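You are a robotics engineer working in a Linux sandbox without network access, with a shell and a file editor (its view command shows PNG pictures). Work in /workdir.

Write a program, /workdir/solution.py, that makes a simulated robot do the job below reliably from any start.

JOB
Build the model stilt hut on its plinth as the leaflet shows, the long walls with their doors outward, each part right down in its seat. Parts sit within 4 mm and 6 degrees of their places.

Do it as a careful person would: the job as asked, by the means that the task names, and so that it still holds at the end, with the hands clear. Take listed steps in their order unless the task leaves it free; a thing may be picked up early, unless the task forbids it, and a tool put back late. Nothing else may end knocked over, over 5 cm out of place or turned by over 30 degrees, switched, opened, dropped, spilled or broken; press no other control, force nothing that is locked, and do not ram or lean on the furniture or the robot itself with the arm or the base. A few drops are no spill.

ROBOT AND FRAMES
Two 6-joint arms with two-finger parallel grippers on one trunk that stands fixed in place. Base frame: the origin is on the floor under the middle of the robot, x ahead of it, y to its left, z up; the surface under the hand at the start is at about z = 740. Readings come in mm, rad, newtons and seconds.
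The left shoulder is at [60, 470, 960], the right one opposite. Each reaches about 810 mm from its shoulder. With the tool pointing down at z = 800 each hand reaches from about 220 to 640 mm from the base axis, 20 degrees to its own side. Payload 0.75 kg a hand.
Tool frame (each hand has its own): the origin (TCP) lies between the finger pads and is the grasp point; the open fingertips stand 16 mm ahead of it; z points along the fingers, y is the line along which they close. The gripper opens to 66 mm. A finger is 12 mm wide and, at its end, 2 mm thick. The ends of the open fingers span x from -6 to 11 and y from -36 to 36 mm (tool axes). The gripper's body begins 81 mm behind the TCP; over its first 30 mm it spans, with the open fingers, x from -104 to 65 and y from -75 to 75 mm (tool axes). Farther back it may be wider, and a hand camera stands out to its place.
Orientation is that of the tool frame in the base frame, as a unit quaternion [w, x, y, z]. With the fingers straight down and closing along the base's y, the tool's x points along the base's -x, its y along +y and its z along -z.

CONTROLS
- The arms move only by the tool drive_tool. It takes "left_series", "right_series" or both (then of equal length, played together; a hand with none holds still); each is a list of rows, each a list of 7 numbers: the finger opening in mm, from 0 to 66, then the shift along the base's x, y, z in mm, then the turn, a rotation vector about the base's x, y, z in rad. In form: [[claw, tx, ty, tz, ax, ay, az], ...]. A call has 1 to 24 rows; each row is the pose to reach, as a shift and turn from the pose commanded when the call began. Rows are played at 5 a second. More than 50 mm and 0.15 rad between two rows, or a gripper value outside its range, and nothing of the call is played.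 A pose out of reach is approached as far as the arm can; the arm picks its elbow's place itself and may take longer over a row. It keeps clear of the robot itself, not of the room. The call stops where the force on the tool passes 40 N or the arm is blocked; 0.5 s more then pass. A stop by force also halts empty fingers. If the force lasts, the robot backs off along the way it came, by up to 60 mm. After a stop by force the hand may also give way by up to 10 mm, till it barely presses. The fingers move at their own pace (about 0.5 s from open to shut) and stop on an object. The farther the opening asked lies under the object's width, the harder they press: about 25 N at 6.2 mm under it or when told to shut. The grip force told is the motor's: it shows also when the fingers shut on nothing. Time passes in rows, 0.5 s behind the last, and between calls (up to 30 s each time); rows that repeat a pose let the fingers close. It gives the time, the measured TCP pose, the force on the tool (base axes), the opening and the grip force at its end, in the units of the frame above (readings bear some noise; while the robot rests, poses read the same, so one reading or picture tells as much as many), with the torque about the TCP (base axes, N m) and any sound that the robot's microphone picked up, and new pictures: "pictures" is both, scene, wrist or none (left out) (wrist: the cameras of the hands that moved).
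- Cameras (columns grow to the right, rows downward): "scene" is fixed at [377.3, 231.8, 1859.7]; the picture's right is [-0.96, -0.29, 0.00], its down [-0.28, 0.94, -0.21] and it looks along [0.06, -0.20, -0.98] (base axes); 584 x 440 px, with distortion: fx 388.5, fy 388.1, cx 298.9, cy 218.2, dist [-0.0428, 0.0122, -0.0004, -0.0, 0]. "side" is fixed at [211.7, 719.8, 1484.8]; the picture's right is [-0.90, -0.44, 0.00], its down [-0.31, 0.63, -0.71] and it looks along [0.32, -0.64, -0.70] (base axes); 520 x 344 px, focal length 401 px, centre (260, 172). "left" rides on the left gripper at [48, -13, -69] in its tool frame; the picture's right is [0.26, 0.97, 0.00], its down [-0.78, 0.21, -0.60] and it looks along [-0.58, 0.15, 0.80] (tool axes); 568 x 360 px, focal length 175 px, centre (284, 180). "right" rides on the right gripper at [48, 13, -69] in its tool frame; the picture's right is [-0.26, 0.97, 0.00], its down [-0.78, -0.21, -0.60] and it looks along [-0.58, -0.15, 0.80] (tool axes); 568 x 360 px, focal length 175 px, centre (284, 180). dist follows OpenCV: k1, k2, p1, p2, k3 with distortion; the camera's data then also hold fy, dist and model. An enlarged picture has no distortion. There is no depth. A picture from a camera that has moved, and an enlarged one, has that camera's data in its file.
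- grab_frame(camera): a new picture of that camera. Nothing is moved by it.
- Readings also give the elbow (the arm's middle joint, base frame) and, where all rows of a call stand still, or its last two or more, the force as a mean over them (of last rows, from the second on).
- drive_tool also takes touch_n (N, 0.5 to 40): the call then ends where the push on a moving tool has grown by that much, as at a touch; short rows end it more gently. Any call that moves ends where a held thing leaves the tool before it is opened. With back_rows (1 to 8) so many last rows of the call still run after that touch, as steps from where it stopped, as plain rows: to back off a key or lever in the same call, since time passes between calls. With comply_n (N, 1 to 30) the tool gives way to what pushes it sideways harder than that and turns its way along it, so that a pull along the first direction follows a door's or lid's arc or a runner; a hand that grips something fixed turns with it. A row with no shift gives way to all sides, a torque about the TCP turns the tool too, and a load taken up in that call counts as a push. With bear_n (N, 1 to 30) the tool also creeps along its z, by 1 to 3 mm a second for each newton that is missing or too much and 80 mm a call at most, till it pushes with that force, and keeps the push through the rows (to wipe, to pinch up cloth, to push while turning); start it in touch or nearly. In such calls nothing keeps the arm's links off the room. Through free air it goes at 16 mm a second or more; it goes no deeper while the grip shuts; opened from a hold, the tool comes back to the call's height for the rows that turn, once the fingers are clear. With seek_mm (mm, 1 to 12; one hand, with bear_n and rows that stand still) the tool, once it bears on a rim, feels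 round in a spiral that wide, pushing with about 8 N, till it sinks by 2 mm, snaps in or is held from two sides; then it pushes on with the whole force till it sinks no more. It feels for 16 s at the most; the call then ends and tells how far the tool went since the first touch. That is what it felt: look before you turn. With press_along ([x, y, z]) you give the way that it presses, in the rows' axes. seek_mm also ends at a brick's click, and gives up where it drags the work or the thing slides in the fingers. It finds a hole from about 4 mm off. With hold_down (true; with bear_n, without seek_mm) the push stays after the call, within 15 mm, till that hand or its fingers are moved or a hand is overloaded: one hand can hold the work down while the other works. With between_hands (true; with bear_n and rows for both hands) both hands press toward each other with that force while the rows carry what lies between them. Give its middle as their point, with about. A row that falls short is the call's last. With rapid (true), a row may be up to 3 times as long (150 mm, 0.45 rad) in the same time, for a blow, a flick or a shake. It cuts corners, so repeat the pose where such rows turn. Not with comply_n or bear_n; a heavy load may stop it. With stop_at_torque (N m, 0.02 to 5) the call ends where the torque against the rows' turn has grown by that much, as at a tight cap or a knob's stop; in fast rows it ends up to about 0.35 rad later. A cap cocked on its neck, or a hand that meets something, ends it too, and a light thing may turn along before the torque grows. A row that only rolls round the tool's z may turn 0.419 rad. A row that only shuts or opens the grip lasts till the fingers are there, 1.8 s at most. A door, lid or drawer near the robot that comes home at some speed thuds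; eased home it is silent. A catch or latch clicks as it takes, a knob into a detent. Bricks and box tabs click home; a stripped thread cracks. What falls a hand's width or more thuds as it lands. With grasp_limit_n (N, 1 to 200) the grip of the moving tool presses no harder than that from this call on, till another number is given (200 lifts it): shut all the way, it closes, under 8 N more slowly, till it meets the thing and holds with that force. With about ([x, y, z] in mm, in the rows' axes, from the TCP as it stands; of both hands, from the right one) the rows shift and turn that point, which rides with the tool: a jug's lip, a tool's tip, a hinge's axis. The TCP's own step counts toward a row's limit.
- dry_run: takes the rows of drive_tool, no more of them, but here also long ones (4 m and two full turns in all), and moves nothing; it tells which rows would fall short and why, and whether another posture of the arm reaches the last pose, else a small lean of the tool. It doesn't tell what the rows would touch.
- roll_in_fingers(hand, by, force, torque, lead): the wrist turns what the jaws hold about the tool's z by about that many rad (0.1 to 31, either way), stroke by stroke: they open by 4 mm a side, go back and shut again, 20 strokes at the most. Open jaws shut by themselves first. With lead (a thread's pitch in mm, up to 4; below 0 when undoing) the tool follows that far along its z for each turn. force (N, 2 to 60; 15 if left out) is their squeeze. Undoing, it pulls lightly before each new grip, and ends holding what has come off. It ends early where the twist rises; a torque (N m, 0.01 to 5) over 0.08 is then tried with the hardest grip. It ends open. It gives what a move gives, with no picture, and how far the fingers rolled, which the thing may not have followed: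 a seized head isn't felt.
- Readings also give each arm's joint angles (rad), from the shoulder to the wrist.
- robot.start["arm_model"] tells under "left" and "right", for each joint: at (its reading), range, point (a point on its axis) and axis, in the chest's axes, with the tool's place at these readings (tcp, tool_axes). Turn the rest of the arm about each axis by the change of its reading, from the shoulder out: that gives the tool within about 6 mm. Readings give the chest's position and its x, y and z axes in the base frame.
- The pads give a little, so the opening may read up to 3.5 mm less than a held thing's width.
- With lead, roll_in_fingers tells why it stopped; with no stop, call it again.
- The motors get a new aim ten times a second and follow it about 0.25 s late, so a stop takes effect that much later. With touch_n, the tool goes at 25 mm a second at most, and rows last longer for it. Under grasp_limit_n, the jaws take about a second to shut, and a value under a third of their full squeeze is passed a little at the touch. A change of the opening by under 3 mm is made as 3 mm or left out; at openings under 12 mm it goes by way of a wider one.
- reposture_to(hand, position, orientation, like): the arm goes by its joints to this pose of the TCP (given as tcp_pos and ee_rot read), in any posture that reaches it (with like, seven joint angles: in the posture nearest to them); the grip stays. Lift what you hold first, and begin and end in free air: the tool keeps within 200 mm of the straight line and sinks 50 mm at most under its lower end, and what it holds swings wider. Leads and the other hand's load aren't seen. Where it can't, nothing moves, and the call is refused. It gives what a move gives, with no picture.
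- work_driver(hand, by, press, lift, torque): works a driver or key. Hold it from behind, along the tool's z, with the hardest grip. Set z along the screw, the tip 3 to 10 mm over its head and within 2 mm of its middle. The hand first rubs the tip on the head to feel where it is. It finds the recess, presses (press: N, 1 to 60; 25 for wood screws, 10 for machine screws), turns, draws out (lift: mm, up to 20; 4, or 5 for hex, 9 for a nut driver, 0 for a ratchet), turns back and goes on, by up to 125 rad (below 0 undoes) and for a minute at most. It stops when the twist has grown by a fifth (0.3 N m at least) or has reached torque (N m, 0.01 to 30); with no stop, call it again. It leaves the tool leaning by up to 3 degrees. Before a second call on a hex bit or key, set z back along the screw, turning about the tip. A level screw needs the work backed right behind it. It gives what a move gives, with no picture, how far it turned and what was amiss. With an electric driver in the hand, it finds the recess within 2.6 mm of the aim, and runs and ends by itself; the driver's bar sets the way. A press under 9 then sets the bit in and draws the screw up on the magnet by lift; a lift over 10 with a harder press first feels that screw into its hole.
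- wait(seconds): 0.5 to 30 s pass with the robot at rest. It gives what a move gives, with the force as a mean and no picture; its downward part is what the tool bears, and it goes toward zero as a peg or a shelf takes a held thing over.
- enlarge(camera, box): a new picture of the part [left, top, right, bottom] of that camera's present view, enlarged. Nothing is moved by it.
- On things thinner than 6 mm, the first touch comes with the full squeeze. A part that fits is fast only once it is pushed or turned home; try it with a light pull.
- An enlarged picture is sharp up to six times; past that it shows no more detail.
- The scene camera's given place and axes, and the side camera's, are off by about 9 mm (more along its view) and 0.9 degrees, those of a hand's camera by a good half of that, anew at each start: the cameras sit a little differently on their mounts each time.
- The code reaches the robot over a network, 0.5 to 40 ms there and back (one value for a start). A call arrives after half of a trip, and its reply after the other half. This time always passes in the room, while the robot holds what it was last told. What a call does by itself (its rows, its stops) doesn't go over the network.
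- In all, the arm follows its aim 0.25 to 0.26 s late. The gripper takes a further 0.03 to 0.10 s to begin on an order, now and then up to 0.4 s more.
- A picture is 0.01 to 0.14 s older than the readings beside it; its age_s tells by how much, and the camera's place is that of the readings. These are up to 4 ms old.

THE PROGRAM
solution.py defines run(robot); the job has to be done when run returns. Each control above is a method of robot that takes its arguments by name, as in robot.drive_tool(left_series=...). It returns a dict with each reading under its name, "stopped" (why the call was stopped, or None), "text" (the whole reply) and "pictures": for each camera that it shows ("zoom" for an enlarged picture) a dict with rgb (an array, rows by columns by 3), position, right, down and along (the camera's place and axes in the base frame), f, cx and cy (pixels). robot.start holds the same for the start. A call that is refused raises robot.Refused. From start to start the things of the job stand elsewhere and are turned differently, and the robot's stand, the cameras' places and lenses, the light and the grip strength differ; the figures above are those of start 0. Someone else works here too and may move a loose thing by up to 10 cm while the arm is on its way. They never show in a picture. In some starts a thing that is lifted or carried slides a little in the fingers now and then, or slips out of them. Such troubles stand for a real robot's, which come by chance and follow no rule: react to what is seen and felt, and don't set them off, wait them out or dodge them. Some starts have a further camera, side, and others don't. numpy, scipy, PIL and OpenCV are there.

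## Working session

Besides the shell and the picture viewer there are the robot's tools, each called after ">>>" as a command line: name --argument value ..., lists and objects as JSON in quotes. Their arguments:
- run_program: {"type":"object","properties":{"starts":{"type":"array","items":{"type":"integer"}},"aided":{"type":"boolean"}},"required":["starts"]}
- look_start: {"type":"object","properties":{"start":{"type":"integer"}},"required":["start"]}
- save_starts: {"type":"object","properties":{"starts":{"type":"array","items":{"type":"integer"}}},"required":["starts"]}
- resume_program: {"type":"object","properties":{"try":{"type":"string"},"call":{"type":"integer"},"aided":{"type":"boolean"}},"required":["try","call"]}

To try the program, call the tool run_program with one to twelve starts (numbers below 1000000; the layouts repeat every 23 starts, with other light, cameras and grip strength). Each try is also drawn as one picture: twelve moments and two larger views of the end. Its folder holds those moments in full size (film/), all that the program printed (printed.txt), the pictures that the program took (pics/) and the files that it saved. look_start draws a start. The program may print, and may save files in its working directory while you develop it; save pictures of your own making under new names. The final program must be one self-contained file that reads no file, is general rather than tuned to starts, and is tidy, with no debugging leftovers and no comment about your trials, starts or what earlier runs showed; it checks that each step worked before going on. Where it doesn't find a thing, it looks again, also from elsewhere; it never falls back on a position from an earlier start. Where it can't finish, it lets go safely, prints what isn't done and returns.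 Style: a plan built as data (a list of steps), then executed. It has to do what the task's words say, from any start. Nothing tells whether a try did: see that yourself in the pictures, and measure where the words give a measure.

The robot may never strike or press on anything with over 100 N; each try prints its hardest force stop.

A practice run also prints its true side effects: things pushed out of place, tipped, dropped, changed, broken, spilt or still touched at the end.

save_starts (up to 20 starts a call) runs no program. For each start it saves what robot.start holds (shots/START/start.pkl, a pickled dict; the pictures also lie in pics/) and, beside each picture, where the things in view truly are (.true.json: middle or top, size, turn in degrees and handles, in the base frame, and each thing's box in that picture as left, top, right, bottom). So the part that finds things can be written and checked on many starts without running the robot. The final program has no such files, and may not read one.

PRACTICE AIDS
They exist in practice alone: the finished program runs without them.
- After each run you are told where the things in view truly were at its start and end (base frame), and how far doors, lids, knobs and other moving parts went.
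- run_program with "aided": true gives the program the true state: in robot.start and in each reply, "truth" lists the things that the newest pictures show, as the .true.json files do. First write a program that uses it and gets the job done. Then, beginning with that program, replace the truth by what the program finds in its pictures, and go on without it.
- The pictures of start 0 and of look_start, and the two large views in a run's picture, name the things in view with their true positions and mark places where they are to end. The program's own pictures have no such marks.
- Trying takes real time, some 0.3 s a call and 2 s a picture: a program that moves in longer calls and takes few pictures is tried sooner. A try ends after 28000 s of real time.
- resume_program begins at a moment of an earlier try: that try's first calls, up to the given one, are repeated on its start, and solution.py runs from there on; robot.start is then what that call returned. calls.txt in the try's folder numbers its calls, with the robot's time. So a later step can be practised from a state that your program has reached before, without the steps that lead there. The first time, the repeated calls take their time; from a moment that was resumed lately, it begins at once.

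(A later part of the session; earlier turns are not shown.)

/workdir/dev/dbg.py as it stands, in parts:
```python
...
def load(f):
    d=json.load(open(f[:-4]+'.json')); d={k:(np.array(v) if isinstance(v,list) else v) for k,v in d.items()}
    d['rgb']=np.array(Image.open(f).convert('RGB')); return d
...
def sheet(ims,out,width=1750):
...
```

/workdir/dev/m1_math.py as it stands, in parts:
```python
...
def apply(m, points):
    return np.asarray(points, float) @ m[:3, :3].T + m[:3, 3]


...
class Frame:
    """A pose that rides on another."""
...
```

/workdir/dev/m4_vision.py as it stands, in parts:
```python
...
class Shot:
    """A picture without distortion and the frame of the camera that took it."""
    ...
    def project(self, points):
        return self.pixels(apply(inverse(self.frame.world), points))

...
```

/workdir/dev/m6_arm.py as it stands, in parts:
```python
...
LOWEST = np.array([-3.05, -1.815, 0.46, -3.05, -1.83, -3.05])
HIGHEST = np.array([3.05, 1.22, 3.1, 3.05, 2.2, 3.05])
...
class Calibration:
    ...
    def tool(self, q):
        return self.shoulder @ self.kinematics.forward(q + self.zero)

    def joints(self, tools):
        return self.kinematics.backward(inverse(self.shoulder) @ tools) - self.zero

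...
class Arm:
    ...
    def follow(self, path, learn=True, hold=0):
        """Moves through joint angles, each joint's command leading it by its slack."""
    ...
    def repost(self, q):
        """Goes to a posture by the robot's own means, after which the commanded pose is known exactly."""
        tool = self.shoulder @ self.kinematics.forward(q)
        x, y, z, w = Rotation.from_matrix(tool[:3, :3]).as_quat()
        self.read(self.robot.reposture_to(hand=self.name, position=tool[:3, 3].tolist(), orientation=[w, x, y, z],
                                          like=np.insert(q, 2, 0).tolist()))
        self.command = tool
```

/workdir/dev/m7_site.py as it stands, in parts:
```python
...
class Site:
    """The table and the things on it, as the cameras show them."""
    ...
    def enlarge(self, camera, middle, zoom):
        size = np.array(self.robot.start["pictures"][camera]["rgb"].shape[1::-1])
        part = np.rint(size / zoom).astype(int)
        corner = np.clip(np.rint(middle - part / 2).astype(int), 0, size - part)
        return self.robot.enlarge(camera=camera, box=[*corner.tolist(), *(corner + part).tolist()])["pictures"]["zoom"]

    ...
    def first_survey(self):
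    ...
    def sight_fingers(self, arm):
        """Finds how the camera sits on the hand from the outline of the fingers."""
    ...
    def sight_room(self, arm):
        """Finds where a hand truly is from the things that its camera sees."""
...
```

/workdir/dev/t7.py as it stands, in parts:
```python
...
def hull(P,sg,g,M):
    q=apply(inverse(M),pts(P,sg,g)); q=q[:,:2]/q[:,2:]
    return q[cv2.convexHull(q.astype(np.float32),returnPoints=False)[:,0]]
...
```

```bash
cd /workdir && cat dev/m6_arm.py dev/m7_site.py solution.py dev/tracing.py
```

```text
from m5_find import *
# ---------------------------------------------------------------- one arm

UPPER_ARM, FOREARM, HAND_LENGTH = np.array([59.4, 0, 300]), 300.1, 199.9
LOWEST = np.array([-3.05, -1.815, 0.46, -3.05, -1.83, -3.05])
HIGHEST = np.array([3.05, 1.22, 3.1, 3.05, 2.2, 3.05])
WIDEST = 66.0
STIFFNESS = np.array([80.0, 80, 80, 10, 10, 10])


def finger_shape(side):
    mirrored = lambda outline, z: [(x, side * y, z) for x, y in outline]
    tip = mirrored(rectangle(-2.6, 7.3, 0.2, 1.75), 16)
    root = [(-16.1, 3.8), (15.9, 2.0), (15.5, 19.2), (-13.3, 19.2)]
    behind = [mirrored(rectangle(-18, 18, 0, 22), -22), mirrored(rectangle(-26, 26, 0, 42), -81)]
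    return Shape([Solid([tip, mirrored(root, -24)], "black", round_=True), Solid(behind, "black", drawn=False)])


class Kinematics:
    """Joint angles to tool poses and back, in the frame of the shoulder."""

    def __init__(self, side):
        self.sign = -side

    def links(self, q):
        s = self.sign
        upper = rot_z(s * q[0]) @ rot_y(q[1])
        fore = upper @ rot_y(q[2])
        wrist = fore @ rot_z(s * q[3])
        tool = wrist @ rot_y(q[4]) @ rot_z(s * q[5])
        elbow = upper @ UPPER_ARM
        centre = elbow + FOREARM * fore[:, 2]
        axes = np.array([s * UP, upper[:, 1], upper[:, 1], s * fore[:, 2], wrist[:, 1], s * tool[:, 2]])
        return pose(centre + HAND_LENGTH * tool[:, 2], tool), axes, np.array([0 * UP, 0 * UP, elbow, centre, centre, centre])

    def forward(self, q):
        return self.links(q)[0]

    def jacobian(self, q):
        tool, axes, pivots = self.links(q)
        return np.vstack([np.cross(axes, tool[:3, 3] - pivots).T, axes.T])

    def backward(self, tools):
        """Joint angles for tool poses (... x 4 x 4); out of reach, the elbow's lies under its range."""
        centre = tools[..., :3, 3] - HAND_LENGTH * tools[..., :3, 2]
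        upper, crook = norm(UPPER_ARM), math.atan2(UPPER_ARM[0], UPPER_ARM[2])
        cosine = (np.square(centre).sum(-1) - upper ** 2 - FOREARM ** 2) / (2 * upper * FOREARM)
        bend = np.arccos(np.clip(cosine, -1, 1))
        swing = np.arctan2(centre[..., 1], centre[..., 0])
        lift = (np.arctan2(np.hypot(centre[..., 0], centre[..., 1]), centre[..., 2])
                - np.arctan2(FOREARM * np.sin(bend), upper + FOREARM * np.cos(bend)) - crook)
        c, s, pitch = np.cos(swing), np.sin(swing), lift + bend + crook
        fore = np.stack([np.stack([c * np.cos(pitch), s * np.cos(pitch), -np.sin(pitch)], -1), np.stack([-s, c, 0 * c], -1),
                         np.stack([c * np.sin(pitch), s * np.sin(pitch), np.cos(pitch)], -1)], -2)
        w = fore @ tools[..., :3, :3]
        return np.stack([self.sign * swing, lift, bend + crook, self.sign * np.arctan2(w[..., 1, 2], w[..., 0, 2]),
                         np.arccos(np.clip(w[..., 2, 2], -1, 1)), self.sign * np.arctan2(w[..., 2, 1], -w[..., 2, 0])], -1)


class Calibration:
    """The true joint zeros, shoulder pose and camera mount, fitted to where the hand camera saw itself."""

    SPREAD = np.r_[[0.008] * 3, [0.03] * 3, 14, 14, 1.5, 0.005, 0.005, 0.009, [5.0] * 3, [0.007] * 3]

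    def __init__(self, kinematics, shoulder, mount):
        self.kinematics, self.given_shoulder, self.given_mount = kinematics, shoulder, mount
        self.sightings, self.covariance = [], np.diag(self.SPREAD ** 2)
        self.adopt(np.zeros(18))

    def adopt(self, errors):
        self.errors, self.zero = errors, errors[:6]
        self.shoulder, self.mount = self.given_shoulder @ nudge(errors[6:12]), self.given_mount @ nudge(errors[12:])

    def tool(self, q):
        return self.shoulder @ self.kinematics.forward(q + self.zero)

    def joints(self, tools):
        return self.kinematics.backward(inverse(self.shoulder) @ tools) - self.zero

    def camera(self, q):
        """The camera's pose and how its twist depends on the errors; for q None, its pose on the tool."""
        if q is None:
            return self.mount, np.eye(18)[12:]
        tool, axes, pivots = self.kinematics.links(q + self.zero)
        camera = tool @ self.mount
        turning = lambda axes, pivots: np.c_[np.cross(axes, camera[:3, 3] - pivots) @ camera[:3, :3], axes @ camera[:3, :3]]
        slope = np.vstack([turning(axes, pivots), np.c_[camera[:3, :3], np.zeros((3, 3))], turning(np.eye(3), 0), np.eye(6)])
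        return self.shoulder @ camera, slope.T

    def doubt(self, q):
        slope = self.camera(q)[1]
        return slope @ self.covariance @ slope.T

    def learn(self, q, seen, covariance):
        self.sightings = self.sightings[:8] + self.sightings[8:][-40:] + [(q, seen, np.linalg.inv(covariance))]
        for rounds in range(3):
            information = np.diag(self.SPREAD ** -2.0)
            pull = -information @ self.errors
            for q, seen, weight in self.sightings:
                camera, slope = self.camera(q)
                miss = twist_between(camera, seen)
                weight = weight / (1 + miss @ weight @ miss / 20 * (rounds > 0))
                information, pull = information + slope.T @ weight @ slope, pull + slope.T @ weight @ miss
            self.covariance = np.linalg.inv(information)
            self.adopt(self.errors + self.covariance @ pull)


class Slack:
    """How far each joint's command has to lead it, either way, before it moves: a middle and a half width."""

    JERK = np.array([0.0015, 0.0025, 0.003, 0.0025, 0.003, 0.003])

    def __init__(self):
        self.state = np.array([[0, 0.003], [-0.015, 0.012], [-0.005, 0.007], [0, 0.004], [-0.002, 0.004], [0, 0.004]])
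        self.covariance = np.array([np.diag([0.006 ** 2, 0.005 ** 2])] * 6)

    def lead(self, ways):
        return self.state[:, 0] + ways * np.maximum(self.state[:, 1], 0)

    def loosen(self, travel):
        self.covariance += np.diag([0.0005 ** 2 + (0.006 * travel) ** 2, 0.0002 ** 2 + (0.002 * travel) ** 2])

    def learn(self, ways, lag, moved):
        """Takes in by how much the joints lagged behind their commands at the end of a move."""
        for j in np.flatnonzero(ways):
            row, went = np.array([1.0, ways[j]]), moved[j] * ways[j] > 0.001
            miss = lag[j] - row @ self.state[j]
            if went or miss * ways[j] > 0:
                gain = self.covariance[j] @ row / (row @ self.covariance[j] @ row + self.JERK[j] ** 2)
                self.state[j] += gain * miss
                self.covariance[j] -= went * np.outer(gain, row @ self.covariance[j])


class Arm:
    def __init__(self, robot, name):
        self.robot, self.name, self.side = robot, name, 1 if name == "left" else -1
        self.kinematics, self.slack = Kinematics(self.side), Slack()
        self.shoulder = pose((60, 470 * self.side, 960))
        self.command, self.opening = self.read_pose(robot.start), WIDEST
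        mount = inverse(self.command) @ camera_pose(robot.start["pictures"][name])
        self.truth = Calibration(self.kinematics, self.shoulder, mount)
        self.hand = Frame(np.eye(4))
        self.camera = Frame(mount, self.hand)
        self.fingers = [Body("finger", finger_shape(s), np.eye(4), self.hand) for s in BOTH]
        self.read(robot.start)

    def read_pose(self, reply):
        w, x, y, z = reply[self.name + "_ee_rot"]
        return pose(reply[self.name + "_tcp_pos"], Rotation.from_quat([x, y, z, w]).as_matrix())

    def read(self, reply):
        """Takes the joint angles from a reply, refined by the finer reading of the tool's place."""
        q = np.delete(reply[self.name + "_joint angles"], 2)
        miss = gap_between(self.shoulder @ self.kinematics.forward(q), self.read_pose(reply))
        weight = 1 / np.array([0.1] * 3 + [0.0013] * 3)
        slope = self.kinematics.jacobian(q) * weight[:, None]
        self.q = q + np.linalg.solve(slope.T @ slope + np.eye(6) / 0.0007 ** 2, slope.T @ (miss * weight))
        self.width, self.reply = reply[self.name + "_grip_width"], reply
        self.update()

    def update(self):
        self.hand.local, self.camera.local = self.truth.tool(self.q), self.truth.mount
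        for side, finger in zip(BOTH, self.fingers):
            finger.local = pose((0, side * self.width / 2, 0))

    def send(self, commands, **options):
        """Plays joint commands as rows, with more rows between those that lie too far apart."""
        tools, last = [], self.kinematics.backward(inverse(self.shoulder) @ self.command)
        for q in commands:
            gap = gap_between(self.kinematics.forward(last), self.kinematics.forward(q))
            count = math.ceil(max(norm(gap[:3]) / 44, norm(gap[3:]) / 0.13, 0.1))
            tools += [self.shoulder @ self.kinematics.forward(step) for step in np.linspace(last, q, count + 1)[1:]]
            last = q
        while tools:
            batch, tools = tools[:24], tools[24:]
            rows = [[float(self.opening), *map(float, gap_between(self.command, tool))] for tool in batch]
            reply = self.robot.drive_tool(**{self.name + "_series": rows}, **options)
            self.read(reply)
            self.command = batch[-1]
            if reply["stopped"]:
                self.command = self.read_pose(reply)
                return reply["stopped"]
        return None

    def follow(self, path, learn=True, hold=0):
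        """Moves through joint angles, each joint's command leading it by its slack."""
        start, at, commands = self.q, self.q, []
        ways = np.zeros(6)
        lead = self.kinematics.backward(inverse(self.shoulder) @ self.command) - self.q
        for q in path:
            moving = abs(q - at) > 0.0007
            ways, at = np.where(moving, np.sign(q - at), ways), np.where(moving, q, at)
            commands.append(q + np.where(ways, self.slack.lead(ways), np.clip(lead, self.slack.lead(-0.8), self.slack.lead(0.8))))
        stopped = self.send(commands + [commands[-1]] * hold)
        self.slack.loosen(norm((self.q - start)[:5]))
        if learn and not stopped:
            self.slack.learn(ways, commands[-1] - self.q, self.q - start if len(path) < 9 else ways)
        return stopped

    def repost(self, q):
        """Goes to a posture by the robot's own means, after which the commanded pose is known exactly."""
        tool = self.shoulder @ self.kinematics.forward(q)
        x, y, z, w = Rotation.from_matrix(tool[:3, :3]).as_quat()
        self.read(self.robot.reposture_to(hand=self.name, position=tool[:3, 3].tolist(), orientation=[w, x, y, z],
                                          like=np.insert(q, 2, 0).tolist()))
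        self.command = tool
from m6_arm import *
from tracing import note, show  # dev
# ---------------------------------------------------------------- what stands where

STANDING = [upright(0, 0, TABLE_Z)]


def planar(body, shift, turn, rise=0.05, lean=0.05):
    """Covariance, in a body's own axes, of sliding and turning on a level surface."""
    axes = np.kron(np.eye(2), body.world[:3, :3])
    return axes.T @ spread(shift, turn, rise, lean) @ axes


class Site:
    """The table and the things on it, as the cameras show them."""

    def __init__(self, robot):
        self.robot = robot
        self.scene = Frame(camera_pose(robot.start["pictures"]["scene"]))
        self.table = Body("table", SHAPES["table"], upright(570, 0, TABLE_Z))
        self.things = []

    def named(self, *kinds):
        return [thing for thing in self.things if thing.name in kinds]

    def enlarge(self, camera, middle, zoom):
        size = np.array(self.robot.start["pictures"][camera]["rgb"].shape[1::-1])
        part = np.rint(size / zoom).astype(int)
        corner = np.clip(np.rint(middle - part / 2).astype(int), 0, size - part)
        return self.robot.enlarge(camera=camera, box=[*corner.tolist(), *(corner + part).tolist()])["pictures"]["zoom"]

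    def overview(self):
        """A sharp picture of the whole table from the scene camera, and its tints."""
        whole = self.robot.grab_frame(camera="scene")["pictures"]["scene"]
        shot, distance = Shot(whole, self.scene), norm(self.scene.world[:3, 3] - self.table.world[:3, 3])
        zoom = float(np.clip(distance / shot.f, 2, 3.5))
        area = [(x, y, 0) for x in range(-340, 341, 20) for y in range(-700, 701, 20)]
        wanted = shot.project(apply(self.table.world, area + [(x, y, 260) for x in (200, 280) for y in range(-300, 301, 20)]))
        pitch = 0.9 * shot.size / zoom
        wanted = wanted[shot.holds(wanted)]
        cells = np.unique((wanted - wanted.min(0)) // pitch, axis=0)
        tiles = [self.enlarge("scene", wanted.min(0) + (cell + 0.5) * pitch, zoom) for cell in cells]
        shot = Shot(stitch(whole, tiles), self.scene)
        return shot, Tints(shot, distance)

    def spots(self, pitch):
        grid = [(x, y, 0) for x in range(-304, 305, pitch) for y in range(-604, 605, pitch)]
        return apply(self.table.world, grid)[:, :2]

    def rate(self, tints, body, shift=4.0, turn=6.0):
        """Fits a body to the picture and tells how well its edges and colours agree, up to 2."""
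        others = [thing for thing in self.things if thing is not body] + [self.table]
        fit = Fit([(tints.shot, [body])], {body: planar(body, shift, turn)}, others).search((3.0,), 300, 150).settle((6, 3))
        stamp = Stamp(tints.shot, body, others)
        return (fit.support(body)[0] + float(stamp.scores(tints, stamp.anchor[None])[0])) * min(1.0, 0.3 + stamp.in_view)

    def find(self, tints, kind, count, rests=STANDING, least=0.85):
        """Adds up to so many things of a kind that the picture shows and no known thing accounts for."""
        shape = SHAPES[kind]
        tints.cover(self.things)
        places = likely_poses(tints, kind, rests, self.spots(8 if kind == "plinth" else 4), 5 + 3 * count)
        self.adopt(tints, [Body(kind, shape, place) for place in places], count, least)

    def adopt(self, tints, hopefuls, count, least, **freedom):
        rated = sorted(((self.rate(tints, body, **freedom), body) for body in hopefuls), key=lambda item: -item[0])
        note(hopefuls and hopefuls[0].name, [(round(r, 2), *b.world[:2, 3].round().astype(int).tolist()) for r, b in rated[:count + 2]])  # dev
        taken = []
        for rating, body in rated:
            middle = apply(body.world, body.shape.core)
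            if rating > least and len(taken) < count and all(
                    norm(apply(other.world, other.shape.core) - middle) > 8 + 0.2 * body.shape.radius for other in taken):
                taken.append(body)
        self.things += taken

    def find_leaflet(self, shot):
        """Tries the stand all along the back of the table and keeps the place where its rim shows best."""
        leaflet = Body("leaflet", SHAPES["leaflet"], self.table.world @ upright(90, 0, 0))
        corners = leaflet.shape.solids[0].corners[[0, 3, 7, 4]]
        rim = np.concatenate([np.linspace(a, b, 40)[2:-2] for a, b in zip(corners, np.roll(corners, -1, 0))]).reshape(4, -1, 3)
        places = [self.table.world @ upright(x, y, 0, yaw * DEG)
                  for x in range(20, 170, 5) for y in range(-250, 251, 6) for yaw in range(-6, 7, 2)]
        pixels = shot.project(np.einsum("nij,skj->nski", np.array(places), np.c_["-1", rim, np.ones((4, 36, 1))])[..., :3])
        across = unit(pixels[:, :, -1:] - pixels[:, :, :1])[..., ::-1] * (1, -1)
        slopes = [look_up(image, pixels.reshape(len(places), -1, 2)).reshape(-1, 4, 36, 3) for image in shot.slope(3.0)[:2]]
        change = np.linalg.norm(slopes[0] * across[..., :1] + slopes[1] * across[..., 1:], axis=-1)
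        scores = np.sqrt((change / (change + 0.1)).mean(2) + 0.05).sum(1)
        results = []
        for i in np.argsort(-scores)[:12]:
            leaflet.local = places[i]
            fit = Fit([(shot, [leaflet])], {leaflet: planar(leaflet, 4, 1)}, self.things + [self.table]).settle((8, 4))
            results.append((fit.support(leaflet)[0] + scores[i], leaflet.local))
        note("leaflet", [(round(float(r), 2), *m[:2, 3].round().tolist()) for r, m in results[:5]])  # dev
        leaflet.local = max(results, key=lambda item: item[0])[1]
        self.things.append(leaflet)

    def level_camera(self, shot):
        """Corrects the scene camera's height and lean by the known sizes of the things, which all stand on the table."""
        things = [thing for thing in self.things if thing.name != "leaflet"]
        free = {thing: planar(thing, 15, 2) for thing in things if thing.parent is None}
        free[self.scene] = planar(self.scene, 0.1, 0.01, 10, 0.7)
        Fit([(shot, things)], free, self.things + [self.table]).settle((6, 3, 3))

    def first_survey(self):
        shot, tints = self.overview()
        self.table.local = tints.table_pose()
        for kind in ("plinth", "rack"):
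            self.find(tints, kind, 1)
        self.level_camera(shot)
        self.table.local = tints.table_pose()
        self.find_leaflet(shot)
        for rack in self.named("rack"):
            stilts = [Body("stilt", SHAPES["stilt"], pose((46 * i, 0, RACK_FLOOR)), rack) for i in range(-2, 3)]
            self.adopt(tints, stilts, KIT["stilt"], 0.7, shift=0.5, turn=0.1)
        for kind, count in KIT.items():
            if kind != "stilt":
                self.find(tints, kind, count)
        self.level_camera(shot)
        self.table.local = tints.table_pose()
        show("survey", Fit([(shot, self.things + [self.table])], {}).settle((3,)))  # dev

    def hand_shot(self, arm, target=None, zoom=1.0):
        """A picture from a hand's camera, enlarged round a point if one is given."""
        if target is None:
            return Shot(self.robot.grab_frame(camera=arm.name)["pictures"][arm.name], arm.camera)
        middle = Shot(self.robot.start["pictures"][arm.name], arm.camera).project(target)
        return Shot(self.enlarge(arm.name, middle, zoom), arm.camera)

    def sight_fingers(self, arm):
        """Finds how the camera sits on the hand from the outline of the fingers."""
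        shot = self.hand_shot(arm, apply(arm.hand.world, (0, 0, 0)), 2.0)
        free = {arm.camera: arm.truth.doubt(None) + spread(0.3, 0.1)}
        fit = Fit([(shot, arm.fingers)], free, [self.table]).search((12.0, 6.0, 3.0)).settle((8, 4, 3))
        support = fit.support(*arm.fingers)[0]
        show("fingers", fit)  # dev
        if support > 0.6:
            arm.truth.learn(None, *fit.evidence(arm.camera, spread(0.15, 0.1)))
        arm.update()
        return support > 0.6

    def sight_room(self, arm):
        """Finds where a hand truly is from the things that its camera sees."""
        shot, best = self.hand_shot(arm), (0.0, None)
        things, doubt = [thing for thing in self.things if thing.name != "leaflet"], arm.truth.doubt(arm.q) + spread(1, 0.3)
        given, random = arm.camera.world, np.random.default_rng(1)
        for attempt in range(8):
            shot.frame = Frame(given @ nudge(random.multivariate_normal(np.zeros(6), doubt) * (attempt > 0)))
            fit = Fit([(shot, things)], {shot.frame: doubt}, self.things + arm.fingers + [self.table])
            support, count = fit.search((8.0, 5.0, 3.0)).settle((10, 4, 3)).support(*things)
            if support > best[0] and count > 60:
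                best = support, fit.evidence(shot.frame, spread(0.4, 0.08))
            if best[0] > 0.68:
                break
        show("room", fit)  # dev
        note("room", attempt, round(best[0], 2), best[1] and twist_between(given, best[1][0]) * [1, 1, 1, 57, 57, 57])  # dev
        if best[0] > 0.55:
            arm.truth.learn(arm.q, *best[1])
        arm.update()
        return best[0] > 0.55
import sys; sys.path.insert(0,'/workdir/dev')
from m7_site import *
import pickle, kin0
def run(robot):
    arms=[Arm(robot,h) for h in('left','right')]; site=Site(robot)
    park=lambda a:a.truth.joints(kin0.tool([80,250*a.side,1080],-85*a.side,0))
    for a in arms: a.repost(park(a))
    site.first_survey()
    def go(a,M):
        q=a.truth.joints(M) if M.ndim==2 else M; assert (q>LOWEST).all() and (q<HIGHEST).all(),q
        a.follow(list(np.linspace(a.q,q,12)[1:]),hold=1)
    out=[]
    for a in arms:
        s=a.side; go(a,kin0.tool([400,330*s,1000],-20*s,0))
        for g in(66,30,66): a.opening=g; a.follow([a.q]*3,learn=False); site.sight_fingers(a); note(a.truth.errors[12:]*[1,1,1,57,57,57])
        for M in (kin0.tool([380,300*s,960],-30*s,0),kin0.tool([420,120*s,950],-45*s,25,80),kin0.tool([470,200*s,960],0,30,-100),kin0.tool([400,60*s,950],-80*s,30,0),kin0.tool([450,250*s,950],-20*s,20,160)):
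            go(a,M); site.sight_room(a)
        note(a.truth.errors*np.r_[[1e3]*6,1,1,1,[1e3]*3,1,1,1,[1e3]*3]); note(np.sqrt(np.diag(a.truth.covariance))*np.r_[[1e3]*6,1,1,1,[1e3]*3,1,1,1,[1e3]*3])
        if s==1:
            for az,tilt,spins in((-20,80,(-150,-120,-90,-60,-30,0,30,60,90,120,150)),(0,30,(-90,0,90))):
              for spin in spins:
                go(a,kin0.tool([720 if tilt>50 else 600,400,960 if tilt>50 else 900],az+20,tilt,spin))
                sh=Shot(robot.start['pictures']['scene'],site.scene); p=site.enlarge('scene',sh.project(apply(a.hand.world,(0,0,-90))),4)
                out.append((p,site.scene.world,a.hand.world,a.width))
            go(a,kin0.tool([400,330*s,1000],-20*s,0))
        go(a,park(a))
    pickle.dump(out,open('hull.pkl','wb'))
import numpy as np, cv2, os, time
np.set_printoptions(suppress=True,precision=2,linewidth=200)
_out=None; count=[0]; T0=time.time(); quiet=[False]
def note(*a):
    global _out
    if quiet[0]: print(*a); return
    if _out is None: _out=open('log.txt','w')
    print(*[round(float(x),2) if isinstance(x,(float,np.floating)) else x for x in a],file=_out,flush=True)
def draw(o,k):
    im=cv2.resize(o.shot.rgb,None,fx=k,fy=k,interpolation=cv2.INTER_CUBIC).copy()
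    for p,f,s in zip(o.pixel,getattr(o,'found',np.ones(len(o.body))),o.signed):
        c=((0,255,0) if s else (0,255,255)) if f>.5 else ((255,0,0) if s else (255,0,255)); q=(p+.5)*k-.5
        cv2.circle(im,(int(round(q[0]*8)),int(round(q[1]*8))),6,c,-1,shift=3)
    return im
def show(name,fit):
    os.makedirs('fits',exist_ok=True); count[0]+=1
    ims=[draw(o,1) for o in fit.outlines]
    if not ims: return
    h=max(i.shape[0] for i in ims); im=np.hstack([np.pad(i,((0,h-i.shape[0]),(0,0),(0,0))) for i in ims])
    cv2.imwrite('fits/%03d_%s.jpg'%(count[0],name),im[...,::-1],[cv2.IMWRITE_JPEG_QUALITY,92]); note('  #%d %s t%d'%(count[0],name,time.time()-T0))
```

```bash
cd /workdir && cat dev/kin0.py dev/dbg.py; ls dev runs runs/013_start7 runs/013_start7/pics | head -120
```

```text
import numpy as np, pickle, time
from scipy.spatial.transform import Rotation as Rot
def rv(v): return Rot.from_rotvec(v).as_matrix()
def logR(R): return Rot.from_matrix(R).as_rotvec()
def Rz(a): c,s=np.cos(a),np.sin(a); return np.array([[c,-s,0],[s,c,0],[0,0,1.]])
def Ry(a): c,s=np.cos(a),np.sin(a); return np.array([[c,0,s],[0,1.,0],[-s,0,c]])
def Rx(a): c,s=np.cos(a),np.sin(a); return np.array([[1.,0,0],[0,c,-s],[0,s,c]])
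def T(R=np.eye(3),p=(0,0,0)):
    M=np.eye(4); M[:3,:3]=R; M[:3,3]=p; return M
SG={'left':-1,'right':1}
def fk(h,q,full=False):
    s=SG[h]; o=np.array([60,-470.*s,960])
    R0=Rz(s*q[0]); R1=R0@Ry(q[1]); e=o+R1@[60,0,300.]
    R2=R1@Ry(q[2]); w=e+R2@[0,0,300.]
    R3=R2@Rz(s*q[3]); R4=R3@Ry(q[4]); R5=R4@Rz(s*q[5])
    p=w+R5@[0,0,199.8]
    if full:
        ax=np.array([s*R0[:,2],R0[:,1],R0[:,1],s*R2[:,2],R3[:,1],s*R5[:,2]]); pt=np.array([o,o,e,w,w,w])
        return T(R5,p),np.vstack([np.cross(ax,p-pt).T,ax.T]),pt
    return T(R5,p)
def ikn(h,M,q):
    q=np.array(q,float)
    for i in range(30):
        F,J,_=fk(h,q,True); e=np.r_[M[:3,3]-F[:3,3],logR(M[:3,:3]@F[:3,:3].T)]
        d=np.linalg.solve(J,e); q+=d*min(1,.3/max(abs(d).max(),1e-9))
        if abs(d).max()<1e-8: break
    return q
def q6(r,h): q=r[h+'_joint angles']; return np.array(q[:2]+q[3:])
def pose(r,h):
    w,x,y,z=r[h+'_ee_rot']; return T(Rot.from_quat([x,y,z,w]).as_matrix(),r[h+'_tcp_pos'])
def tool(p,az,tilt,spin=0):
    "tool leaning by tilt toward azimuth az"
    return T(Rz(np.radians(az))@Ry(np.pi-np.radians(tilt))@Rz(np.radians(spin)),p)
class Bot:
    def __init__(s,robot):
        s.robot=robot; s.r=robot.start; s.cmd={h:pose(s.r,h) for h in SG}; s.g={h:66 for h in SG}; s.log=[]
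    def rows(s,h,Ms,g=None,**k):
        C=s.cmd[h]
        if g is not None: s.g[h]=g
        rows=[[s.g[h],*(M[:3,3]-C[:3,3]),*logR(M[:3,:3]@C[:3,:3].T)] for M in Ms]
        k.setdefault('pictures','none')
        r=s.robot.drive_tool(**{h+'_series':[[float(x) for x in r] for r in rows]},**k)
        s.r=r; s.cmd[h]=Ms[-1].copy()
        if r['stopped']: print('STOP',r['stopped'])
        s.log.append(dict(h=h,cmd=s.cmd[h].copy(),r={k:v for k,v in r.items() if k!='pictures'},pics={c:{a:b for a,b in p.items() if a!='rgb'} for c,p in r.get('pictures',{}).items()}))
        return r
    def go(s,h,M,g=None,step=40,hold=0,**k):
        C=s.cmd[h].copy(); d=M[:3,3]-C[:3,3]; w=logR(M[:3,:3]@C[:3,:3].T)
        n=max(1,int(np.ceil(max(np.linalg.norm(d)/step,np.linalg.norm(w)/.13))))
        Ms=[T(rv(w*i/n)@C[:3,:3],C[:3,3]+d*i/n) for i in range(1,n+1)]+[M]*hold
        for i in range(0,len(Ms),20): r=s.rows(h,Ms[i:i+20],g,**k)
        return r
    def zoom(s,cam,u,v,k,wh=(568,360)):
        w,h=wh[0]/k/2,wh[1]/k/2
        u=np.clip(u,w,wh[0]-w); v=np.clip(v,h,wh[1]-h)
        return s.robot.enlarge(camera=cam,box=[int(u-w),int(v-h),int(u+w),int(v+h)])['pictures']['zoom']
def proj(c,P):
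    d=np.array(P)-c['position']; z=d@c['along']
    return c['cx']+c['f']*(d@c['right'])/z, c['cy']+c['f']*(d@c['down'])/z
L1=np.hypot(60,300);A0=np.arctan2(60,300)
def ik(h,M):
    s=SG[h]; d=M[:3,3]-199.8*M[:3,2]-[60,-470.*s,960]
    r=np.hypot(d[0],d[1]); c=(d@d-L1**2-9e4)/(600*L1)
    if abs(c)>.985: return None
    b=np.arccos(c); q0=np.arctan2(d[1],d[0]); q1=np.arctan2(r,d[2])-np.arctan2(300*np.sin(b),L1+300*c)-A0; q2=b+A0
    W=(Rz(q0)@Ry(q1+q2)).T@M[:3,:3]
    return np.array([s*q0,q1,q2,s*np.arctan2(W[1,2],W[0,2]),np.arccos(W[2,2]),s*np.arctan2(W[2,1],-W[2,0])])
def goj(b,h,M,g=None,**k):
    qa=ik(h,b.cmd[h]); qb=ik(h,M); n=2
    while True:
        Ms=[fk(h,qa+(qb-qa)*i/n) for i in range(n+1)]
        if max(max(np.linalg.norm(a[:3,3]-c[:3,3])/45,np.linalg.norm(logR(a[:3,:3]@c[:3,:3].T))/.13) for a,c in zip(Ms,Ms[1:]))<1: break
        n+=1
    Ms=Ms[1:]+[M]
    for i in range(0,len(Ms),16): r=b.rows(h,Ms[i:i+16],g,**(k if i+16>=len(Ms) else {}))
    return r
import json,glob,pickle
from m4_vision import *
from PIL import Image
def load(f):
    d=json.load(open(f[:-4]+'.json')); d={k:(np.array(v) if isinstance(v,list) else v) for k,v in d.items()}
    d['rgb']=np.array(Image.open(f).convert('RGB')); return d
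def campose(p):
    R=np.array([p['right'],p['down'],p['along']]).T
    return pose(p['position'],Rotation.from_matrix(R).as_matrix())
def overlay(o,k=1,crop=False):
    im=cv2.resize(o.shot.rgb,None,fx=k,fy=k,interpolation=cv2.INTER_CUBIC).copy()
    fo=getattr(o,'found',np.ones(len(o.body)))
    for p,f,s in zip(o.pixel,fo,o.signed):
        c=((0,255,0) if s else (0,255,255)) if f>.5 else ((255,0,0) if s else (255,0,255))
        q=(p+.5)*k-.5
        cv2.circle(im,(int(round(q[0]*8)),int(round(q[1]*8))),8 if k>1 else 3,c,-1,shift=3)
    if crop:
        lo=np.maximum((o.pixel.min(0)-15)*k,0).astype(int); hi=((o.pixel.max(0)+15)*k).astype(int)
        im=im[lo[1]:hi[1],lo[0]:hi[0]]
    return im
def sheet(ims,out,width=1750):
    x=y=h=0; pos=[]
    for im in ims:
        if x+im.shape[1]>width and x: x=0;y+=h;h=0
        pos.append((x,y)); x+=im.shape[1]+2; h=max(h,im.shape[0]+2)
    W=np.zeros((y+h,max(p[0]+i.shape[1] for p,i in zip(pos,ims)),3),np.uint8)
    for (x,y),im in zip(pos,ims): W[y:y+im.shape[0],x:x+im.shape[1]]=im
    Image.fromarray(W).save(out)
dev:
__pycache__
dbg.py
geo.py
kin0.py
m1_math.py
m2_solid.py
m3_kit.py
m4_vision.py
m5_find.py
m6_arm.py
m7_site.py
t1.py
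t10.py
t11.py
t12.py
t13.py
t14.py
t15.py
t16.py
t17.py
t18.py
t2.py
t3.py
t4.py
t5.py
t6.py
t7.py
t8.py
t9.py
tracing.py

runs:
003_start0
004_start0
005_start0
006_start0
007_start12
007_start14
007_start16
007_start19
007_start2
007_start8
008_start16
009_start3
009_start5
010_start3
011_start3
012_start0
012_start4
013_start7

runs/013_start7:
calls.txt
film
film.png
fits
log.txt
pics
printed.txt
solution.py

runs/013_start7/pics:
000_left.json
000_left.png
000_right.json
000_right.png
000_scene.json
000_scene.png
000_side.json
000_side.png
003_scene.json
003_scene.png
004_zoom.json
004_zoom.png
005_zoom.json
005_zoom.png
006_zoom.json
006_zoom.png
007_zoom.json
007_zoom.png
008_zoom.json
008_zoom.png
009_zoom.json
009_zoom.png
010_zoom.json
010_zoom.png
011_zoom.json
011_zoom.png
015_zoom.json
015_zoom.png
017_zoom.json
017_zoom.png
019_zoom.json
019_zoom.png
022_left.json
022_left.png
025_left.json
025_left.png
029_left.json
029_left.png
033_left.json
033_left.png
036_left.json
036_left.png
038_zoom.json
038_zoom.png
041_zoom.json
041_zoom.png
043_zoom.json
043_zoom.png
046_zoom.json
046_zoom.png
048_zoom.json
048_zoom.png
054_zoom.json
054_zoom.png
057_zoom.json
057_zoom.png
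059_zoom.json
```

View /workdir/start0/pics/000_side.png

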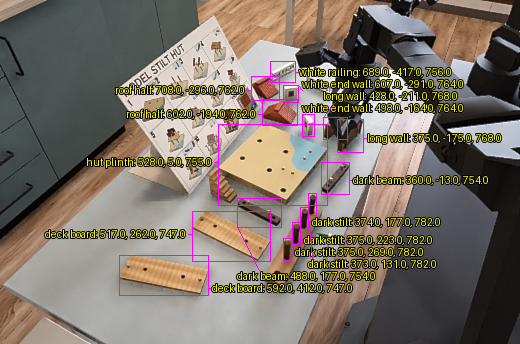

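View /workdir/runs/013_start7/fits/001_survey.jpg

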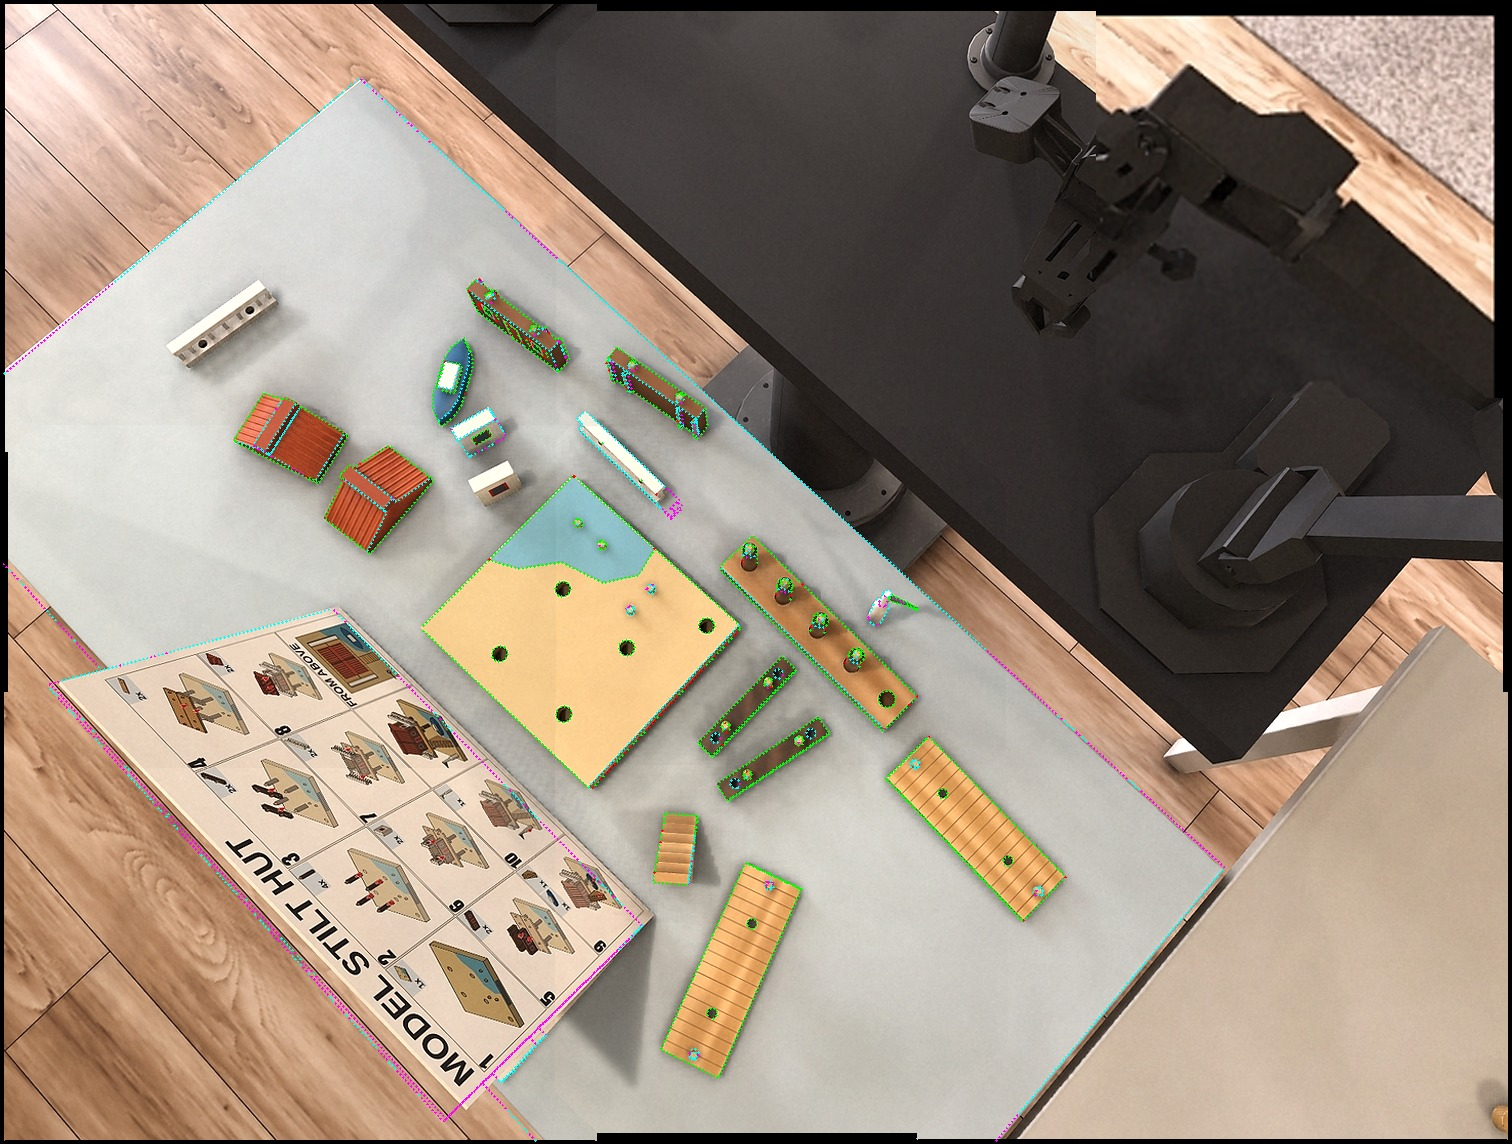

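```bash
cd /workdir && cat > solution.py <<'EOF'
import sys; sys.path.insert(0,'/workdir/dev')
from m7_site import *
import pickle, kin0
def run(robot):
    arms=[Arm(robot,h) for h in('left','right')]; site=Site(robot)
    park=lambda a:a.truth.joints(kin0.tool([80,250*a.side,1080],-85*a.side,0))
    for a in arms: a.repost(park(a))
    site.first_survey()
    def go(a,M):
        q=a.truth.joints(M) if M.ndim==2 else M; assert (q>LOWEST).all() and (q<HIGHEST).all(),q
        a.follow(list(np.linspace(a.q,q,12)[1:]),hold=1)
    out=[]
    a=arms[0]
    s=a.side; go(a,kin0.tool([400,330*s,1000],-20*s,0))
    for g in(66,30,66): a.opening=g; a.follow([a.q]*3,learn=False); site.sight_fingers(a)
    for M in (kin0.tool([380,300*s,960],-30*s,0),kin0.tool([420,120*s,950],-45*s,25,80),kin0.tool([470,200*s,960],0,30,-100),kin0.tool([400,60*s,950],-80*s,30,0),kin0.tool([450,250*s,950],-20*s,20,160)):
        go(a,M); site.sight_room(a)
    for g in (66,14):
      a.opening=g
      for az,tilt,spins in((-20,80,(-150,-120,-90,-60,-30,0,30,60,90,120,150)),(0,40,(-90,0,90,160))):
        for spin in spins[::1 if g==66 else 3]:
            go(a,kin0.tool([720 if tilt>50 else 600,400,940 if tilt>50 else 900],az+20,tilt,spin))
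            sh=Shot(robot.start['pictures']['scene'],site.scene); p=site.enlarge('scene',sh.project(apply(a.hand.world,(0,0,-90))),3)
            out.append((p,site.scene.world,a.hand.world,a.width,a.q,a.truth.shoulder,a.truth.zero))
            pickle.dump(out,open('hull.pkl','wb'))
    go(a,kin0.tool([400,330*s,1000],-20*s,0))
EOF
```

```text
(no output)
```

>>> run_program --starts '[7]'

```text
start 7: the program ran to its end; ended at 171 s after 79 calls; force stops 0; side effects: none; picture: runs/014_start7/film.png
truly, at the start (base frame, mm): hut plinth middle [492.0, 90.0, 755.0], turned -88.0 degrees; dark stilt middle [339.0, 299.0, 782.0], turned -91.0 degrees; dark stilt middle [338.0, 253.0, 782.0], turned -91.0 degrees; dark stilt middle [337.0, 207.0, 782.0], turned -91.0 degrees; dark stilt middle [336.0, 161.0, 782.0], turned -91.0 degrees; dark beam middle [435.0, 254.0, 754.0], turned -90.0 degrees; deck board middle [613.0, 409.0, 747.0], turned -161.0 degrees; long wall middle [322.0, -176.0, 768.0], turned 96.0 degrees; white end wall middle [452.0, -69.0, 764.0], turned -107.0 degrees; roof half middle [540.0, -147.0, 762.0], turned -83.0 degrees; white railing middle [346.0, -4.0, 756.0], turned 0.0 degrees; dark beam middle [454.0, 306.0, 754.0], turned -103.0 degrees; deck board middle [369.0, 484.0, 747.0], turned 88.0 degrees; long wall middle [277.0, -24.0, 768.0], turned -81.0 degrees; white end wall middle [427.0, -120.0, 764.0], turned -103.0 degrees; roof half middle [559.0, -257.0, 762.0], turned -162.0 degrees
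truly, at the end (base frame, mm): hut plinth middle [492.0, 90.0, 755.0], turned -88.0 degrees; dark stilt middle [339.0, 299.0, 782.0], turned -91.0 degrees; dark stilt middle [338.0, 253.0, 782.0], turned -91.0 degrees; dark stilt middle [337.0, 207.0, 782.0], turned -91.0 degrees; dark stilt middle [336.0, 161.0, 782.0], turned -91.0 degrees; dark beam middle [435.0, 254.0, 754.0], turned -90.0 degrees; deck board middle [613.0, 409.0, 747.0], turned -161.0 degrees; long wall middle [322.0, -176.0, 768.0], turned 96.0 degrees; white end wall middle [452.0, -69.0, 764.0], turned -107.0 degrees; roof half middle [540.0, -147.0, 762.0], turned -83.0 degrees; white railing middle [346.0, -4.0, 756.0], turned 0.0 degrees; dark beam middle [454.0, 306.0, 754.0], turned -103.0 degrees; deck board middle [369.0, 484.0, 747.0], turned 88.0 degrees; long wall middle [277.0, -24.0, 768.0], turned -81.0 degrees; white end wall middle [427.0, -120.0, 764.0], turned -103.0 degrees; roof half middle [559.0, -257.0, 762.0], turned -162.0 degrees
```

```bash
cd /workdir && cat > dev/t19.py <<'EOF'
import sys; sys.path.insert(0,'/workdir/dev')
from m7_site import *
from dbg import *
H=pickle.load(open('runs/014_start7/hull.pkl','rb'))
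ims=[]
for p,cam,hand,w,*_ in H:
    sh=Shot(p,Frame(cam)); im=(255*(p['rgb']/255.)**0.6).astype(np.uint8).copy()
    P=lambda v:tuple(int(x) for x in sh.project(apply(hand,v)).round())
    for z in (0,-50,-100,-150,-200):
        cv2.line(im,P((0,0,z)),P((50,0,z)),(255,0,0),1); cv2.line(im,P((0,0,z)),P((0,50,z)),(0,255,0),1)
    cv2.line(im,P((0,0,0)),P((0,0,-200)),(0,0,255),1)
    ims.append(im)
sheet(ims[:12],'v/a.png',1760); print(len(ims),ims[0].shape)
EOF
python3 dev/t19.py; tail -22 runs/014_start7/log.txt
```

```text
21 (443, 584, 3)
roof [(np.float64(1.83), 561, -163), (np.float64(1.79), 582, -274), (np.float64(1.76), 582, -274), (np.float64(0.79), 559, -168)]
beam [(np.float64(1.79), 466, 291), (np.float64(1.66), 449, 239), (np.float64(1.06), 416, 239), (np.float64(0.93), 481, 288)]
wall [(np.float64(1.68), 293, -43), (np.float64(1.51), 344, -194), (np.float64(1.17), 343, -194), (np.float64(0.92), 293, -43)]
stairs [(np.float64(1.79), 585, 287), (np.float64(1.76), 585, 287), (np.float64(1.52), 586, 288)]
boat [(np.float64(1.52), 428, -204)]
railing [(np.float64(1.72), 363, -22), (np.float64(1.71), 363, -23), (np.float64(1.22), 363, 3), (np.float64(1.04), 651, 259)]
end [(np.float64(1.34), 447, -137), (np.float64(0.93), 803, 314), (np.float64(0.8), 779, 313), (np.float64(0.77), 763, 312)]
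flag [(np.float64(1.31), 300, 266), (np.float64(0.78), 764, 313), (np.float64(0.72), 647, 308)]
  #1 survey t20
  #2 fingers t28
  #3 fingers t29
  #4 fingers t30
  #5 room t32
room 0 0.88 [-13.94   6.74   9.15  -1.87   1.23   3.85]
  #6 room t36
room 0 0.87 [ 2.49 -0.44  0.81  0.26 -0.21  0.06]
  #7 room t41
room 0 0.91 [ 0.37 -0.47 -0.6   0.01 -0.05 -0.23]
  #8 room t45
room 0 0.88 [-0.9  -1.52  0.17 -0.17 -0.03  0.06]
  #9 room t48
room 0 0.9 [-0.26 -0.68 -1.29  0.01  0.14  0.02]
```

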